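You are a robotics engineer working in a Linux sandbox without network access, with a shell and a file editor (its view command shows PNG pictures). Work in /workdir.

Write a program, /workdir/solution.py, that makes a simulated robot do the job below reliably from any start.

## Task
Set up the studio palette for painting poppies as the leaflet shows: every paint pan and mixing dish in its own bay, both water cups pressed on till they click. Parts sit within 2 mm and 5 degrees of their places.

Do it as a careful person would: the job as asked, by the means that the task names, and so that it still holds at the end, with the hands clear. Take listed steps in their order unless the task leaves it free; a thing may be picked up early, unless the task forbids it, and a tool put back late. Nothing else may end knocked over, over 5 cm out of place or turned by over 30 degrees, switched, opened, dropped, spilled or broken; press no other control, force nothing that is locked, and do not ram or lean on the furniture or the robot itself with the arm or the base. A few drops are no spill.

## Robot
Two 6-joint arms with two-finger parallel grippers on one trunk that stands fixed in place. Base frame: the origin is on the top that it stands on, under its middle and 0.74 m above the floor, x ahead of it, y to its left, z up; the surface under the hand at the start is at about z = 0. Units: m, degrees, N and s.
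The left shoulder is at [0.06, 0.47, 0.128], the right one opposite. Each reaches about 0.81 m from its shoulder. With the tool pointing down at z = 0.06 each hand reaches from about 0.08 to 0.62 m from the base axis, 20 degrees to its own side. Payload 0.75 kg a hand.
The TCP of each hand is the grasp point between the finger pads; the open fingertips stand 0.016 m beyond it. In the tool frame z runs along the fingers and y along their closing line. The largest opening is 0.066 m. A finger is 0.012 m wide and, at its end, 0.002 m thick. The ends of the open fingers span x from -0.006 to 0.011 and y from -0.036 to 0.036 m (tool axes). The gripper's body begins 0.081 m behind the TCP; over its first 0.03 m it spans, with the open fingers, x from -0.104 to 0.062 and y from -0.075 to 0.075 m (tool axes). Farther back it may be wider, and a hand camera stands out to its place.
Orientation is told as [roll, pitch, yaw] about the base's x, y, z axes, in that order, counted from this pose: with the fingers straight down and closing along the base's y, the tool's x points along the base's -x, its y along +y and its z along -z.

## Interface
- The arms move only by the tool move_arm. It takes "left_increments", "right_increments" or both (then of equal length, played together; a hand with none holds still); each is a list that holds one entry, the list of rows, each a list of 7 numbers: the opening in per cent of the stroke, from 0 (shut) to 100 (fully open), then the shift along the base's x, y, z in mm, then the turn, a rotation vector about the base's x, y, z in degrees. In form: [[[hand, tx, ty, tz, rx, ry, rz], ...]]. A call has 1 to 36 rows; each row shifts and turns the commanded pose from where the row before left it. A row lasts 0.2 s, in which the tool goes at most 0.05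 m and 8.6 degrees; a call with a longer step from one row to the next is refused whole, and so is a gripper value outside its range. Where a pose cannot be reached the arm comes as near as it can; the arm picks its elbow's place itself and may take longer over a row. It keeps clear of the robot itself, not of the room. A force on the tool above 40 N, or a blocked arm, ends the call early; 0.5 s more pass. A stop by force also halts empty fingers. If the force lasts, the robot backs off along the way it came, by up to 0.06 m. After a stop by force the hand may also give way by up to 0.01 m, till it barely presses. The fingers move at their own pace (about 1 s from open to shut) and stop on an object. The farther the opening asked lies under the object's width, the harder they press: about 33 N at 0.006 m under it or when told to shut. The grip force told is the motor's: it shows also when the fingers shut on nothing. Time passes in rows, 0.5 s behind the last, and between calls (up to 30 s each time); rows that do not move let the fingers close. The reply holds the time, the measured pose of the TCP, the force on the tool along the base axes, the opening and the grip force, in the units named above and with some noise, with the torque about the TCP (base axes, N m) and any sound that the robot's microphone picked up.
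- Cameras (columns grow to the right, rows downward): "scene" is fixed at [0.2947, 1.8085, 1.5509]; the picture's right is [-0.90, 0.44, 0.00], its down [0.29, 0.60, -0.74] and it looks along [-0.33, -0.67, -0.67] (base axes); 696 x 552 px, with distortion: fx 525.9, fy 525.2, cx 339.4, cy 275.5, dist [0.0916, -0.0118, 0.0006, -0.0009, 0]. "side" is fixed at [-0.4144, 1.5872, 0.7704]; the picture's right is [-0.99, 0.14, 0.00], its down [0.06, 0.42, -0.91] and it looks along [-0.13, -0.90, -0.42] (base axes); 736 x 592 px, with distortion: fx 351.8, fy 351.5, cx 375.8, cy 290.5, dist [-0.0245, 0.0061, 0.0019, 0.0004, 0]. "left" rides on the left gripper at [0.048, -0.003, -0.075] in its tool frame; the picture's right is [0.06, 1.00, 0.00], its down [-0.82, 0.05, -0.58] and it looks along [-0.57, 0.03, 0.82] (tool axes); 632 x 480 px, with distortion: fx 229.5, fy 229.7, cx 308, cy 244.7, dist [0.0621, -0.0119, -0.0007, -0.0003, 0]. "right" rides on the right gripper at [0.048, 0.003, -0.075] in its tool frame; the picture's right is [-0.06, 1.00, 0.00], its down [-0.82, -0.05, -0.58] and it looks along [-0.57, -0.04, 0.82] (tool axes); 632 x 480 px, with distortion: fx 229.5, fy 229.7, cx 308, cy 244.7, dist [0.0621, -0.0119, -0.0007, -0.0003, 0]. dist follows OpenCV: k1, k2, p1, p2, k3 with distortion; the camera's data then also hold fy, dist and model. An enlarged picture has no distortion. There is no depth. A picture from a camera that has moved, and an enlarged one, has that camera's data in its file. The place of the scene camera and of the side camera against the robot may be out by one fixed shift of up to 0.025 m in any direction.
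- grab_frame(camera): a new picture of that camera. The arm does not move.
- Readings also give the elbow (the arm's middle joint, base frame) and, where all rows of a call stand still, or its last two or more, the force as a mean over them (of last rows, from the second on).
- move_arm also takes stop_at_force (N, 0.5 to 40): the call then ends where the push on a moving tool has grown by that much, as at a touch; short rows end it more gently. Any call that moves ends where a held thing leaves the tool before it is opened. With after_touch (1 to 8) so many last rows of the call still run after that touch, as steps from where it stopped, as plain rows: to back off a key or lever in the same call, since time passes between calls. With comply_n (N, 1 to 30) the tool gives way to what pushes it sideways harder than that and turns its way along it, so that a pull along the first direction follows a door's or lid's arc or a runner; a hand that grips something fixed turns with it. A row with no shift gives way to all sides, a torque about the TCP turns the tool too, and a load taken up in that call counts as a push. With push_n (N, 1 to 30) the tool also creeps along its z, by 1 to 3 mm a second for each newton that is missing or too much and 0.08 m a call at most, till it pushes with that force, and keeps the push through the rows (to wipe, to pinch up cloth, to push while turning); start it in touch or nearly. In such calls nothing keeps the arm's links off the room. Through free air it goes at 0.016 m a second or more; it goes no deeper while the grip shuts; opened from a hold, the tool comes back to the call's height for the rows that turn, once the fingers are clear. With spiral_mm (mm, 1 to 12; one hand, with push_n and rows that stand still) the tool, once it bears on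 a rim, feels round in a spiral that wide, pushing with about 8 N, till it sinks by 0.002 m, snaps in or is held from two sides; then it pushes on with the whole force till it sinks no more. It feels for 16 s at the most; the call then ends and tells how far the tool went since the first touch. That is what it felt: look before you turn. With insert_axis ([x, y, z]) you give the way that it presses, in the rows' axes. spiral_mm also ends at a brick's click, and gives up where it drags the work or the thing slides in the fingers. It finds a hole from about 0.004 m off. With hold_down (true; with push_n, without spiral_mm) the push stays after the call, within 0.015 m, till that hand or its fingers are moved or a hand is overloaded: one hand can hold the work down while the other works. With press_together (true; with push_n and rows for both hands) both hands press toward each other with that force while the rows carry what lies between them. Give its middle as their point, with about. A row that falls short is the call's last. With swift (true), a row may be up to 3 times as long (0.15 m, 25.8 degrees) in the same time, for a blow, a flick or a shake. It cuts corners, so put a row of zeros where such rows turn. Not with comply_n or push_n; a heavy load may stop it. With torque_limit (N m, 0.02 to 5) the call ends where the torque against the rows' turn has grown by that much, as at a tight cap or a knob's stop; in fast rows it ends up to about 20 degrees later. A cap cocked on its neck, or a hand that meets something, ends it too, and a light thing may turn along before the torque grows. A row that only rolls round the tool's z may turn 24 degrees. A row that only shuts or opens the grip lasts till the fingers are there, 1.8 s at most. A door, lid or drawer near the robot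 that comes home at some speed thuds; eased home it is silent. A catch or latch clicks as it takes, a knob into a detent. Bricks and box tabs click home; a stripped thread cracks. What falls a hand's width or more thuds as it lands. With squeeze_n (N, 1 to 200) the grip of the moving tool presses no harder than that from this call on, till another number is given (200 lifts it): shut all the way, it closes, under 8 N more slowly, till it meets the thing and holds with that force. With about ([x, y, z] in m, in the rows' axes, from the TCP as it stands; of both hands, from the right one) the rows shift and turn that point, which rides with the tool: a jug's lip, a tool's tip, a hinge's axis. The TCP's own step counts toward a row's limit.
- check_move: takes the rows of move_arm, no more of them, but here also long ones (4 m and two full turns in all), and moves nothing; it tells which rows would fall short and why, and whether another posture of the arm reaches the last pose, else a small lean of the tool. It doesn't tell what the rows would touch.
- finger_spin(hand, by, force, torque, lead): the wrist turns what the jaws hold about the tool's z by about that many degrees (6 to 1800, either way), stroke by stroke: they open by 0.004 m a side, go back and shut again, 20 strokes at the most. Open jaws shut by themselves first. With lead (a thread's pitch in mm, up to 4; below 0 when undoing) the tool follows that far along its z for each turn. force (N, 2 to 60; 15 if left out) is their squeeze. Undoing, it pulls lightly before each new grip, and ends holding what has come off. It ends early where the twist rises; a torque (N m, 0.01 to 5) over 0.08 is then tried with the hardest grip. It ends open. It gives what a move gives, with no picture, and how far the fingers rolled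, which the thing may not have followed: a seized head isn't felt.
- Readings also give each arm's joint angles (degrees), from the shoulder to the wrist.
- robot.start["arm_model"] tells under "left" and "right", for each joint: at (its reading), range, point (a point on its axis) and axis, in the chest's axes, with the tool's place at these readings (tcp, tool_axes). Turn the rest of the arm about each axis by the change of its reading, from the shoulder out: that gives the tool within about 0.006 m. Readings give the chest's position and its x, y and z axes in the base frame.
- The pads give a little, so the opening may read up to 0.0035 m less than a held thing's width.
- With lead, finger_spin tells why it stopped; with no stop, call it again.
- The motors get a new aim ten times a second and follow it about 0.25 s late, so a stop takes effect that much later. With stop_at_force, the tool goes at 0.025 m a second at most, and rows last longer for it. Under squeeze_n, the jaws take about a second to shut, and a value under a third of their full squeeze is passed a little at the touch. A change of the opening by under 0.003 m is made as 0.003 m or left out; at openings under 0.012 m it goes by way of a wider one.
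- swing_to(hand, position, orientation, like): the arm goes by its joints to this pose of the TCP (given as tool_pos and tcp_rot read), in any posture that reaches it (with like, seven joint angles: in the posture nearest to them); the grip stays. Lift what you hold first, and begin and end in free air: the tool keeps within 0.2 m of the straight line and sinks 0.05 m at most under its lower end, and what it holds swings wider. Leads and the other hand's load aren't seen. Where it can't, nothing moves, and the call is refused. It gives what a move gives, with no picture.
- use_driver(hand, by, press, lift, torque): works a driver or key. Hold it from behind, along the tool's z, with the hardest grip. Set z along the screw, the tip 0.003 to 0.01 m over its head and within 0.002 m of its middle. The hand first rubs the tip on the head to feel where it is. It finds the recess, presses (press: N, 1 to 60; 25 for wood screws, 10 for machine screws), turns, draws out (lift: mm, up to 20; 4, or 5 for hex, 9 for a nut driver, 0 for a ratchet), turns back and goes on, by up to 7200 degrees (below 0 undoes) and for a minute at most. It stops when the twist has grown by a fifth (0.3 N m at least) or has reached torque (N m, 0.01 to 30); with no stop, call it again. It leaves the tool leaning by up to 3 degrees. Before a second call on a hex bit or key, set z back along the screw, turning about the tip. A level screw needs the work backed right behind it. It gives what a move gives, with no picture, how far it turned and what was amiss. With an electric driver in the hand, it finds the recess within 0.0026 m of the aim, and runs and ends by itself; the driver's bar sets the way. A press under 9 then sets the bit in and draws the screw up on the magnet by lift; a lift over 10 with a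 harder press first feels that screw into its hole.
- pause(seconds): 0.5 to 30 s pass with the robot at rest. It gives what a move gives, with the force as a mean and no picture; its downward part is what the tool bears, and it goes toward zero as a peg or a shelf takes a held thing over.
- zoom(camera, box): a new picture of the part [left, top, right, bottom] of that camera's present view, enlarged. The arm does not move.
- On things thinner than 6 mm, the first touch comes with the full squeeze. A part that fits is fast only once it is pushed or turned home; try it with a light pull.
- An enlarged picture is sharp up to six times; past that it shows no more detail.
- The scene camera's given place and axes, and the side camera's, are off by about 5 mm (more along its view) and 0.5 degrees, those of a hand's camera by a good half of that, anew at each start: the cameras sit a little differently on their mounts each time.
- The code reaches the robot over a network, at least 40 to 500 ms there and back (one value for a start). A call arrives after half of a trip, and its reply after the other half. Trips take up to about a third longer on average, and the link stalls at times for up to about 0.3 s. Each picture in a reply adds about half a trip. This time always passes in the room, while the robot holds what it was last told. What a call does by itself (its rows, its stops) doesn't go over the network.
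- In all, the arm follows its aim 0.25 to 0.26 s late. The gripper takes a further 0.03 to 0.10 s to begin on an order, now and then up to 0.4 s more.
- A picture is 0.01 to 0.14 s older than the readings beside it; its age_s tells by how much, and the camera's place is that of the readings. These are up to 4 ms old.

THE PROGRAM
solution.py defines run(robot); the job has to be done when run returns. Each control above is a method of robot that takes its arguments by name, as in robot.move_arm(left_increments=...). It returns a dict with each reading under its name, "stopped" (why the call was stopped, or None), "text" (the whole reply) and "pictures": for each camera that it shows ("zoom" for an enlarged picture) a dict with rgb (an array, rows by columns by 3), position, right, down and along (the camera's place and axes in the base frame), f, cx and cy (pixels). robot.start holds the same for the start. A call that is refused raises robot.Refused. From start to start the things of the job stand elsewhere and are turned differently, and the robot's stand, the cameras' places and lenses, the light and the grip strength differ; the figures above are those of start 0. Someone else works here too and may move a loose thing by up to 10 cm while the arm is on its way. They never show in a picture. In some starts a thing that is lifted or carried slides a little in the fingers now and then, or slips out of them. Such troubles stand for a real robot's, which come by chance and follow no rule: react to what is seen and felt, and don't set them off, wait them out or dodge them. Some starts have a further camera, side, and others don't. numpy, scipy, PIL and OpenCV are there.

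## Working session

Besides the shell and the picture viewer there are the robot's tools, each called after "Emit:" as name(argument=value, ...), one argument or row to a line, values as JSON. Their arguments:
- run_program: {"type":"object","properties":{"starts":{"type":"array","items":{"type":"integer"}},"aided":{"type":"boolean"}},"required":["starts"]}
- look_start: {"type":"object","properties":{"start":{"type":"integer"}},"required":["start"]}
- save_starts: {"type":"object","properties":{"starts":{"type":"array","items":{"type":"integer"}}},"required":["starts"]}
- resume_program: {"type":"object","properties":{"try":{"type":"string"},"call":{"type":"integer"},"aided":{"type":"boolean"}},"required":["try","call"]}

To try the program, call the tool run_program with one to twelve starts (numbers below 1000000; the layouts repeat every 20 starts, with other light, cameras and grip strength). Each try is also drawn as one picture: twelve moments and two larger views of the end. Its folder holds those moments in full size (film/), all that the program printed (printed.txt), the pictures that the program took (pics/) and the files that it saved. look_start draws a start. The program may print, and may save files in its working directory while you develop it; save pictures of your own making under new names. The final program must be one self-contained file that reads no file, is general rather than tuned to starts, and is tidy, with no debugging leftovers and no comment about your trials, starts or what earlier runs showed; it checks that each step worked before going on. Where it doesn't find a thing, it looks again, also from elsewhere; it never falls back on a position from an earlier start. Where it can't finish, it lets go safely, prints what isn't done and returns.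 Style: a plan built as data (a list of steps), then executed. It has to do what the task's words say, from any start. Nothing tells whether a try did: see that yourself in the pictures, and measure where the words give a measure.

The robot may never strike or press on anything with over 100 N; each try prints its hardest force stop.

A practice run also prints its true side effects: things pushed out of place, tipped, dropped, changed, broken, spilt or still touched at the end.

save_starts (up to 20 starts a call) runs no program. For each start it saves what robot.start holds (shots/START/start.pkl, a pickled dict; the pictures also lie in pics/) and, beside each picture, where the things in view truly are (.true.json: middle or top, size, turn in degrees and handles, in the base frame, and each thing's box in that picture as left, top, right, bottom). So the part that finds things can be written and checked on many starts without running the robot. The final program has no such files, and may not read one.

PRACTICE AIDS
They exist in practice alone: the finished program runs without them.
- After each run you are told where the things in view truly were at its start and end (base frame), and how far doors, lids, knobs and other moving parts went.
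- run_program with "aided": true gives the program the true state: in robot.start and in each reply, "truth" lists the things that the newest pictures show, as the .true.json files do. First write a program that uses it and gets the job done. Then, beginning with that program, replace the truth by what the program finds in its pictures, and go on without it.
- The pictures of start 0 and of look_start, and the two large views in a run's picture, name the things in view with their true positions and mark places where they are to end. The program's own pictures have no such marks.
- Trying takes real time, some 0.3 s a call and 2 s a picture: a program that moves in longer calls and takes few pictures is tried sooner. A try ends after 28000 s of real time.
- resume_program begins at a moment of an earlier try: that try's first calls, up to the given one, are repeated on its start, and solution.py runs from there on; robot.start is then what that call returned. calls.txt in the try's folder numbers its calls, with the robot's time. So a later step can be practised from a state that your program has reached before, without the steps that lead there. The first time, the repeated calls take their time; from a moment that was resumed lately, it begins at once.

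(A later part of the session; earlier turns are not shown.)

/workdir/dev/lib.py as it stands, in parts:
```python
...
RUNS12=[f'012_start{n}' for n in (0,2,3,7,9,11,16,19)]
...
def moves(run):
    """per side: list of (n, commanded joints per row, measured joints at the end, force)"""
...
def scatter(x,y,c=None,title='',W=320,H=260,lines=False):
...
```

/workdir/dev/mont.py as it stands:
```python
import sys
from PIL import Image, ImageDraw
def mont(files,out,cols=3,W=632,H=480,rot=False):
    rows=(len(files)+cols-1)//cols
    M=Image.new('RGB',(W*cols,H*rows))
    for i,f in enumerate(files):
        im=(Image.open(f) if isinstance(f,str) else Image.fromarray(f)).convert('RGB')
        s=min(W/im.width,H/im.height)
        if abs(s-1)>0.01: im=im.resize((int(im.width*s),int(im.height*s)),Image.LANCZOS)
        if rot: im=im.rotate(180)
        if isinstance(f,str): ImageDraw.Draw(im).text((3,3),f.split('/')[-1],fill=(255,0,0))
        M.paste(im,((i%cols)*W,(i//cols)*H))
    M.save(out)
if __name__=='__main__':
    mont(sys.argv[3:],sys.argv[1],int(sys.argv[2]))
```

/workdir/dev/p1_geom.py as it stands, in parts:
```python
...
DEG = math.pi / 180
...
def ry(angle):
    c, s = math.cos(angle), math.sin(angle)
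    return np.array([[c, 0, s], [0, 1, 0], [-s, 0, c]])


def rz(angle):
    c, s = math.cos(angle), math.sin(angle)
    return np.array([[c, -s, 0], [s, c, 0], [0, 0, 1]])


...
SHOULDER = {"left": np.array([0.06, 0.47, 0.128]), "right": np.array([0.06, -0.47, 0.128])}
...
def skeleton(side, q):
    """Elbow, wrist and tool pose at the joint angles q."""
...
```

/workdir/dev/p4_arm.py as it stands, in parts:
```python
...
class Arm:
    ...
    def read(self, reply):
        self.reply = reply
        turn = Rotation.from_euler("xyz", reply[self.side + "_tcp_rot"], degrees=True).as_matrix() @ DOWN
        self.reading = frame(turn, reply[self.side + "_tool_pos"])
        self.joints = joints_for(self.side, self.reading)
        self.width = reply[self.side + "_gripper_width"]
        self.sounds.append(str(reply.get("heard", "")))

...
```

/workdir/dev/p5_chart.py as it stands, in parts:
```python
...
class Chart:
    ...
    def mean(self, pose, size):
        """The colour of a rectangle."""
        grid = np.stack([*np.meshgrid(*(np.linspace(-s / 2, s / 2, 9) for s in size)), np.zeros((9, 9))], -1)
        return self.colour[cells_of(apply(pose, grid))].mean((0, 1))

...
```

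```bash
cd /workdir; cat > dev/t20.py <<'E'
exec(open('dev/lib.py').read())
M=moves('015_start8')['right'][3:]; ims=[]; ims2=[]
for j in range(6):
    S=M[j*67:(j+1)*67]; c=np.array([x[1][-1,j] for x in S])/DEG; m=np.array([x[2][j] for x in S])/DEG
    ims.append(scatter(c-c[0],m-c[0],np.sign(np.diff(c,prepend=c[0]-1)),f'j{j} meas vs cmd',W=600,H=420,lines=True))
R=M[402:]
mont(ims,'v/a.png',3,W=600,H=420)
last=M[401]
for x in R[:60]:
    print(len(x[1]),' | '.join(f'c{(x[1][-1,j]-last[1][-1,j])/DEG:6.2f} m{(x[2][j]-last[2][j])/DEG:6.2f} e{(x[2][j]-x[1][-1,j])/DEG:5.2f}' for j in range(6))); last=x
E
python3 dev/t20.py
```

```text
1 c -0.84 m -0.70 e 0.14 | c  0.67 m  0.02 e 0.16 | c -1.30 m -0.30 e 1.35 | c  2.43 m  2.23 e-0.09 | c  1.01 m  0.41 e-0.61 | c -0.83 m -0.94 e-0.15
2 c  0.00 m -0.04 e 0.10 | c  0.00 m  0.07 e 0.23 | c  0.00 m -0.23 e 1.12 | c  0.00 m  0.09 e 0.01 | c  0.00 m  0.12 e-0.49 | c  0.00 m  0.04 e-0.11
8 c  0.55 m  0.33 e-0.11 | c  0.97 m  1.08 e 0.34 | c -2.05 m -2.12 e 1.05 | c -2.16 m -2.12 e 0.05 | c  1.43 m  1.72 e-0.19 | c -0.62 m -0.37 e 0.15
3 c  0.31 m  0.25 e-0.17 | c -2.23 m -0.59 e 1.97 | c  3.97 m  2.84 e-0.07 | c -0.51 m -0.51 e 0.05 | c -2.80 m -2.36 e 0.25 | c  0.35 m -0.00 e-0.21
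1 c  1.01 m  1.03 e-0.16 | c -2.53 m -2.50 e 2.01 | c  2.08 m  1.84 e-0.31 | c -3.02 m -2.80 e 0.27 | c -2.19 m -1.90 e 0.54 | c  0.37 m  0.39 e-0.19
2 c  0.00 m  0.01 e-0.14 | c  0.00 m -0.00 e 2.01 | c  0.00 m  0.05 e-0.26 | c  0.00 m -0.10 e 0.17 | c  0.00 m -0.00 e 0.54 | c  0.00 m  0.05 e-0.14
3 c -1.48 m -1.23 e 0.11 | c  4.93 m  3.05 e 0.13 | c -5.82 m -4.34 e 1.22 | c  4.21 m  3.92 e-0.12 | c  6.92 m  5.98 e-0.40 | c -1.61 m -1.62 e-0.15
8 c -0.54 m -0.55 e 0.10 | c -0.17 m  0.20 e 0.50 | c -0.92 m -1.22 e 0.93 | c -1.31 m -1.07 e 0.12 | c -4.52 m -3.98 e 0.14 | c  1.69 m  1.66 e-0.18
8 c  0.86 m  0.66 e-0.11 | c -2.83 m -1.61 e 1.72 | c  6.44 m  5.77 e 0.25 | c -0.19 m -0.45 e-0.14 | c -2.34 m -2.65 e-0.17 | c  0.54 m  0.93 e 0.21
2 c  0.00 m -0.00 e-0.11 | c  0.00 m -0.03 e 1.69 | c  0.00 m  0.04 e 0.29 | c  0.00 m -0.00 e-0.14 | c  0.00 m -0.00 e-0.18 | c  0.00 m -0.00 e 0.21
3 c  0.08 m  0.14 e-0.05 | c  0.90 m  0.03 e 0.82 | c -3.08 m -2.41 e 0.96 | c -0.50 m -0.50 e-0.14 | c  4.50 m  4.46 e-0.22 | c -0.83 m -0.59 e 0.46
1 c -1.11 m -0.87 e 0.19 | c  0.62 m  0.24 e 0.44 | c -0.36 m -0.58 e 0.73 | c  3.17 m  2.85 e-0.45 | c -0.71 m -0.11 e 0.38 | c -0.82 m -0.85 e 0.43
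3 c  1.20 m  0.73 e-0.28 | c -2.27 m -0.71 e 2.00 | c  3.77 m  2.89 e-0.16 | c -1.45 m -0.72 e 0.28 | c -4.25 m -4.28 e 0.34 | c  1.83 m  1.07 e-0.33
2 c  0.00 m  0.08 e-0.20 | c  0.00 m -0.05 e 1.95 | c  0.00 m  0.07 e-0.09 | c  0.00 m -0.14 e 0.14 | c  0.00 m -0.06 e 0.28 | c  0.00 m  0.13 e-0.21
3 c -0.85 m -0.37 e 0.28 | c  1.25 m  0.05 e 0.75 | c -1.99 m -1.18 e 0.72 | c  1.82 m  1.44 e-0.24 | c  2.24 m  1.89 e-0.06 | c  0.15 m  0.51 e 0.15
8 c  2.72 m  2.24 e-0.21 | c  0.53 m  0.18 e 0.39 | c -0.96 m -0.87 e 0.81 | c -3.99 m -3.70 e 0.05 | c  1.17 m  1.25 e 0.02 | c -0.09 m -0.15 e 0.09
1 c -1.45 m -1.01 e 0.23 | c -1.57 m -0.07 e 1.89 | c  2.68 m  1.36 e-0.51 | c  0.09 m -0.13 e-0.17 | c -3.26 m -2.48 e 0.80 | c -1.00 m -0.80 e 0.28
2 c  0.00 m -0.06 e 0.17 | c  0.00 m -0.03 e 1.86 | c  0.00 m  0.08 e-0.43 | c  0.00 m  0.10 e-0.07 | c  0.00 m -0.09 e 0.72 | c  0.00 m -0.09 e 0.19
1 c -1.43 m -1.40 e 0.19 | c  2.43 m  0.89 e 0.32 | c -3.63 m -2.24 e 0.96 | c  1.03 m  0.73 e-0.37 | c  4.20 m  3.05 e-0.43 | c  1.30 m  1.10 e-0.01
8 c  2.08 m  1.58 e-0.31 | c -2.11 m -0.29 e 2.14 | c  3.78 m  2.41 e-0.40 | c -2.74 m -2.07 e 0.30 | c -4.87 m -3.82 e 0.62 | c  1.55 m  1.27 e-0.30
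3 c  0.92 m  0.99 e-0.24 | c  0.69 m -0.17 e 1.28 | c -0.07 m  0.49 e 0.16 | c  1.80 m  1.47 e-0.03 | c  2.15 m  1.06 e-0.47 | c  1.46 m  1.44 e-0.31
2 c  0.00 m  0.03 e-0.20 | c  0.00 m -0.05 e 1.23 | c  0.00 m  0.09 e 0.25 | c  0.00 m  0.00 e-0.03 | c  0.00 m -0.03 e-0.50 | c  0.00 m  0.04 e-0.28
1 c -3.54 m -3.31 e 0.03 | c  2.53 m  1.66 e 0.36 | c -4.99 m -4.19 e 1.05 | c  4.57 m  4.05 e-0.55 | c  3.46 m  3.55 e-0.41 | c -5.99 m -5.30 e 0.41
1 c  1.24 m  0.92 e-0.29 | c -2.33 m -0.65 e 2.04 | c  1.65 m  0.72 e 0.12 | c -3.27 m -2.32 e 0.41 | c -0.74 m -0.42 e-0.09 | c  1.24 m  0.34 e-0.49
1 c  1.16 m  1.40 e-0.05 | c -0.61 m -0.43 e 2.23 | c  2.38 m  1.98 e-0.28 | c -3.21 m -3.55 e 0.07 | c -2.97 m -2.52 e 0.36 | c -0.53 m  0.26 e 0.30
2 c  0.00 m  0.00 e-0.05 | c  0.00 m -0.12 e 2.11 | c  0.00 m  0.13 e-0.16 | c  0.00 m -0.14 e-0.08 | c  0.00 m -0.06 e 0.30 | c  0.00 m -0.04 e 0.26
3 c -3.29 m -3.01 e 0.23 | c  3.61 m  1.69 e 0.18 | c -3.25 m -1.97 e 1.13 | c  1.87 m  1.60 e-0.35 | c -0.02 m -0.26 e 0.05 | c -0.87 m -0.74 e 0.38
3 c  2.81 m  2.54 e-0.05 | c -2.36 m -0.65 e 1.89 | c  1.73 m  0.63 e 0.03 | c  0.87 m  0.97 e-0.25 | c  1.38 m  1.09 e-0.24 | c  2.03 m  1.60 e-0.05
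8 c -0.62 m -0.22 e 0.35 | c  0.18 m -0.10 e 1.61 | c  1.75 m  1.70 e-0.03 | c  3.06 m  2.80 e-0.50 | c -0.59 m -0.16 e 0.19 | c -0.50 m -0.02 e 0.43
2 c  0.00 m -0.01 e 0.34 | c  0.00 m -0.02 e 1.60 | c  0.00 m  0.09 e 0.06 | c  0.00 m  0.19 e-0.31 | c  0.00 m -0.15 e 0.04 | c  0.00 m -0.17 e 0.26
1 c  0.10 m -0.09 e 0.15 | c  0.23 m -0.01 e 1.36 | c -2.43 m -1.86 e 0.62 | c -1.93 m -1.53 e 0.09 | c  1.31 m  1.32 e 0.04 | c  1.24 m  0.81 e-0.17
8 c -1.49 m -1.46 e 0.18 | c -0.23 m -0.04 e 1.55 | c  2.28 m  1.55 e-0.11 | c  0.41 m  0.31 e-0.02 | c -3.53 m -3.29 e 0.28 | c  0.43 m  0.42 e-0.18
3 c  1.72 m  1.52 e-0.02 | c  0.49 m -0.04 e 1.02 | c -1.68 m -0.72 e 0.86 | c -0.49 m -0.56 e-0.09 | c  3.46 m  2.99 e-0.19 | c -0.88 m -0.60 e 0.10
2 c  0.00 m  0.04 e 0.02 | c  0.00 m  0.04 e 1.06 | c  0.00 m -0.11 e 0.75 | c  0.00 m -0.09 e-0.18 | c  0.00 m  0.11 e-0.08 | c  0.00 m  0.07 e 0.17
1 c  1.29 m  1.19 e-0.08 | c  1.24 m  0.41 e 0.23 | c -4.65 m -4.28 e 1.12 | c -3.11 m -2.73 e 0.20 | c  3.83 m  3.60 e-0.31 | c  1.50 m  1.29 e-0.04
3 c -1.45 m -1.15 e 0.22 | c -1.98 m -0.18 e 2.03 | c  4.54 m  3.34 e-0.07 | c  2.70 m  2.23 e-0.26 | c -3.94 m -3.50 e 0.14 | c -3.71 m -3.39 e 0.28
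8 c  0.17 m -0.09 e-0.03 | c -1.77 m -1.69 e 2.11 | c  1.75 m  1.64 e-0.19 | c -1.72 m -1.40 e 0.06 | c  1.33 m  1.19 e 0.00 | c  3.36 m  3.09 e 0.00
2 c  0.00 m -0.01 e-0.04 | c  0.00 m -0.05 e 2.06 | c  0.00 m  0.06 e-0.13 | c  0.00 m -0.00 e 0.06 | c  0.00 m -0.01 e-0.01 | c  0.00 m -0.01 e-0.00
3 c  0.38 m  0.31 e-0.11 | c  1.15 m -0.03 e 0.88 | c -1.16 m -0.26 e 0.77 | c  2.72 m  2.50 e-0.16 | c -3.33 m -2.85 e 0.48 | c -0.51 m -0.39 e 0.12
3 c  0.23 m  0.09 e-0.24 | c -2.57 m -1.49 e 1.95 | c  2.38 m  1.49 e-0.12 | c -4.38 m -4.06 e 0.16 | c -1.02 m -1.23 e 0.26 | c  1.54 m  1.46 e 0.04
1 c  0.58 m  0.69 e-0.14 | c  2.20 m  0.38 e 0.13 | c -1.36 m -0.09 e 1.16 | c  1.65 m  1.08 e-0.42 | c  1.15 m  0.52 e-0.37 | c  2.74 m  2.70 e-0.00
2 c  0.00 m  0.01 e-0.13 | c  0.00 m  0.01 e 0.14 | c  0.00 m -0.02 e 1.14 | c  0.00 m  0.09 e-0.33 | c  0.00 m -0.04 e-0.41 | c  0.00 m -0.03 e-0.03
8 c  0.27 m  0.37 e-0.03 | c -0.65 m  0.13 e 0.92 | c  2.54 m  1.27 e-0.13 | c  0.63 m  0.54 e-0.42 | c -2.54 m -1.69 e 0.44 | c  0.12 m  0.43 e 0.28
3 c -1.72 m -1.57 e 0.12 | c  0.45 m -0.03 e 0.44 | c -2.42 m -1.63 e 0.67 | c  1.71 m  2.15 e 0.01 | c  2.86 m  2.51 e 0.09 | c -5.88 m -6.11 e 0.05
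8 c  0.55 m  0.27 e-0.16 | c -1.00 m -0.02 e 1.42 | c  2.37 m  1.95 e 0.24 | c -0.23 m -0.25 e-0.01 | c -0.75 m -1.05 e-0.21 | c  1.01 m  0.93 e-0.03
2 c  0.00 m  0.00 e-0.16 | c  0.00 m -0.03 e 1.39 | c  0.00 m  0.04 e 0.27 | c  0.00 m  0.00 e-0.01 | c  0.00 m -0.00 e-0.21 | c  0.00 m  0.00 e-0.03
3 c -0.94 m -0.48 e 0.30 | c  1.53 m  0.41 e 0.27 | c -2.88 m -2.27 e 0.89 | c  0.10 m -0.10 e-0.21 | c  0.31 m  0.48 e-0.04 | c -2.47 m -1.94 e 0.50
3 c  1.21 m  0.69 e-0.22 | c -2.39 m -0.77 e 1.89 | c  3.14 m  2.22 e-0.04 | c -1.50 m -1.12 e 0.17 | c  0.09 m  0.18 e 0.04 | c  0.58 m -0.05 e-0.13
1 c -0.09 m -0.03 e-0.15 | c  3.22 m  1.61 e 0.28 | c -3.78 m -2.86 e 0.88 | c -0.75 m -0.63 e 0.30 | c  0.45 m  0.34 e-0.07 | c  1.53 m  1.28 e-0.39
2 c  0.00 m  0.02 e-0.13 | c  0.00 m  0.07 e 0.34 | c  0.00 m -0.05 e 0.83 | c  0.00 m -0.14 e 0.16 | c  0.00 m -0.07 e-0.14 | c  0.00 m  0.07 e-0.32
1 c  0.92 m  0.84 e-0.21 | c  1.06 m  1.00 e 0.29 | c  0.64 m -0.02 e 0.16 | c -1.42 m -1.40 e 0.18 | c -0.87 m -0.47 e 0.26 | c  0.81 m  0.82 e-0.30
3 c -1.95 m -1.44 e 0.30 | c -1.44 m -0.02 e 1.71 | c -1.06 m -0.38 e 0.84 | c  3.51 m  3.02 e-0.31 | c  1.82 m  1.53 e-0.04 | c -0.50 m  0.04 e 0.23
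1 c -0.59 m -0.76 e 0.13 | c  1.46 m -0.02 e 0.24 | c -0.51 m -0.30 e 1.05 | c -0.32 m  0.06 e 0.06 | c  0.05 m  0.06 e-0.03 | c -1.19 m -1.18 e 0.25
2 c  0.00 m  0.00 e 0.13 | c  0.00 m  0.03 e 0.26 | c  0.00 m -0.05 e 1.01 | c  0.00 m -0.00 e 0.06 | c  0.00 m  0.02 e-0.01 | c  0.00 m  0.00 e 0.25
8 c  0.81 m  0.49 e-0.20 | c -1.44 m -0.02 e 1.68 | c  1.76 m  0.80 e 0.05 | c  1.36 m  1.05 e-0.25 | c -1.56 m -1.42 e 0.13 | c -1.34 m -1.35 e 0.23
1 c  0.59 m  0.67 e-0.12 | c  1.89 m  0.25 e 0.04 | c -2.45 m -1.14 e 1.35 | c -0.45 m -0.17 e 0.03 | c  1.14 m  0.32 e-0.69 | c -0.84 m -0.96 e 0.12
1 c -0.81 m -0.60 e 0.09 | c -0.31 m  0.09 e 0.43 | c -0.85 m -1.33 e 0.88 | c -2.37 m -2.14 e 0.26 | c  1.58 m  2.06 e-0.22 | c  0.89 m  0.65 e-0.13
2 c  0.00 m -0.07 e 0.02 | c  0.00 m -0.01 e 0.42 | c  0.00 m -0.12 e 0.76 | c  0.00 m -0.14 e 0.12 | c  0.00 m  0.08 e-0.14 | c  0.00 m -0.03 e-0.16
1 c -0.14 m  0.04 e 0.21 | c -1.39 m  0.03 e 1.84 | c  2.47 m  1.52 e-0.20 | c -0.02 m -0.10 e 0.04 | c -2.57 m -2.08 e 0.35 | c  3.22 m  3.02 e-0.36
8 c  0.45 m  0.06 e-0.18 | c -0.89 m -0.83 e 1.89 | c  1.76 m  2.02 e 0.06 | c  1.09 m  0.88 e-0.18 | c -1.21 m -1.56 e 0.00 | c  0.92 m  1.19 e-0.09
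```

View /workdir/v/a.png

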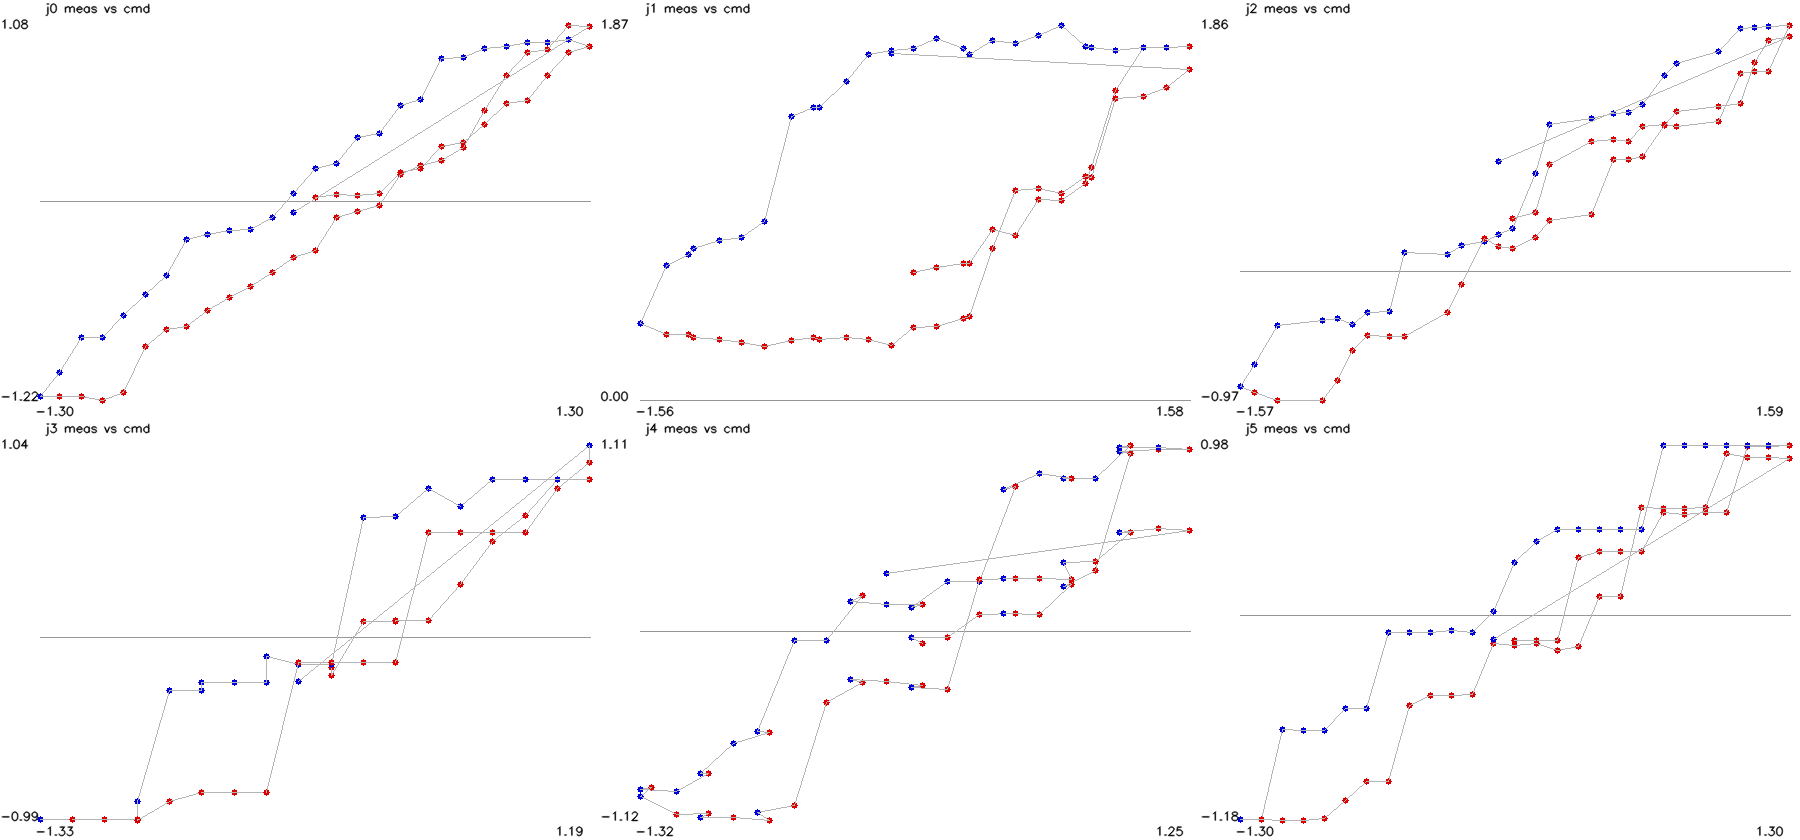

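```bash
cd /workdir; cat > dev/t21.py <<'E'
exec(open('dev/lib.py').read())
def feats(s,q):
    el,wr,T=skeleton(s,q); u=rz(q[0])[:,0]; sh=SHOULDER[s]; h=T[:3,3]-wr
    ax4=(rz(q[0])@ry(q[1]+q[2])@rz(q[3]))[:,1]; ax3=(rz(q[0])@ry(q[1]+q[2]))[:,2]; g=np.array([0,0,-1.])
    return (el-sh)@u,(wr-el)@u,h@u,np.cross(h,g)@ax3,np.cross(h,g)@ax4
D=[]
for run in ['014_start8','014_start6']+RUNS12:
  for s,M in moves(run).items():
    last=None
    for n,Q,m,F,t in M:
        if last is not None and skeleton(s,m)[2][2,3]>.04 and (len(Q)==1 or np.abs(Q[-1]-Q[-2]).max()<.3*DEG):
            path=np.r_[[last],Q]; d=np.zeros(6)
            for j in range(6):
                back=path[-1,j]-path[::-1,j]; k=np.argmax(np.abs(back)>3*DEG)
                if k and np.all(np.sign(back[k])*back[:k]>-.1*DEG): d[j]=np.sign(back[k])
            D.append((run+s,d,(m-Q[-1])/DEG,feats(s,m)))
        last=Q[-1]
d=np.array([x[1] for x in D]); e=np.array([x[2] for x in D]); f=np.array([x[3] for x in D]); who=np.array([x[0] for x in D])
for j,cols in ((0,[0,1]),(1,[0,1,2]),(2,[0,1,2]),(3,[3]),(4,[4]),(5,[])):
    for sg in (1,-1):
        k=d[:,j]==sg; A=np.c_[np.ones(k.sum()),f[k][:,cols]]; c=np.linalg.lstsq(A,e[k,j],rcond=None)[0]; print(j,sg,k.sum(),c,'sd',np.std(A@c-e[k,j]).round(3))
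for j,tau in ((1,1.3*f[:,0]+f[:,1]+.3*f[:,2]),(2,f[:,1]+.3*f[:,2]),(0,0*f[:,0]),(3,0*f[:,0]),(4,0*f[:,0]),(5,0*f[:,0])):
    C=[];R=[]
    for w in sorted(set(who)):
        k=(who==w)&(d[:,j]!=0); A=(np.c_[tau[k],tau[k]*d[k,j]] if j in(1,2) else np.c_[np.ones(k.sum()),d[k,j]]); c=np.linalg.lstsq(A,e[k,j],rcond=None)[0]; C.append(c); R+=list(A@c-e[k,j])
    print(j,np.mean(C,0),np.std(C,0),np.std(R))
E
python3 dev/t21.py
```

```text
0 1 159 [ 0.97  0.45 -3.89] sd 0.149
0 -1 163 [-0.02 -0.48  0.51] sd 0.162
1 1 170 [-0.32  0.94  1.52  0.66] sd 0.261
1 -1 129 [1.04 4.35 0.1  1.09] sd 0.152
2 1 142 [-0.47  0.68  1.72  0.27] sd 0.247
2 -1 162 [ 1.1   0.54 -1.02 -0.3 ] sd 0.46
3 1 146 [-0.1   3.54] sd 0.177
3 -1 136 [0.17 2.68] sd 0.177
4 1 163 [-0.17  1.39] sd 0.236
4 -1 131 [0.17 1.65] sd 0.27
5 1 164 [-0.21] sd 0.222
5 -1 161 [0.16] sd 0.248
1 [ 2.11 -1.54] [0.15 0.14] 0.2039015663851048
2 [ 1.55 -1.36] [0.32 0.33] 0.35513995846067814
0 [-0.01 -0.11] [0.05 0.04] 0.15223170522468799
3 [ 0.01 -0.24] [0.04 0.05] 0.20268800361637138
4 [ 0.05 -0.21] [0.07 0.06] 0.24164463299727537
5 [-0.03 -0.19] [0.06 0.06] 0.2223513122024864
```

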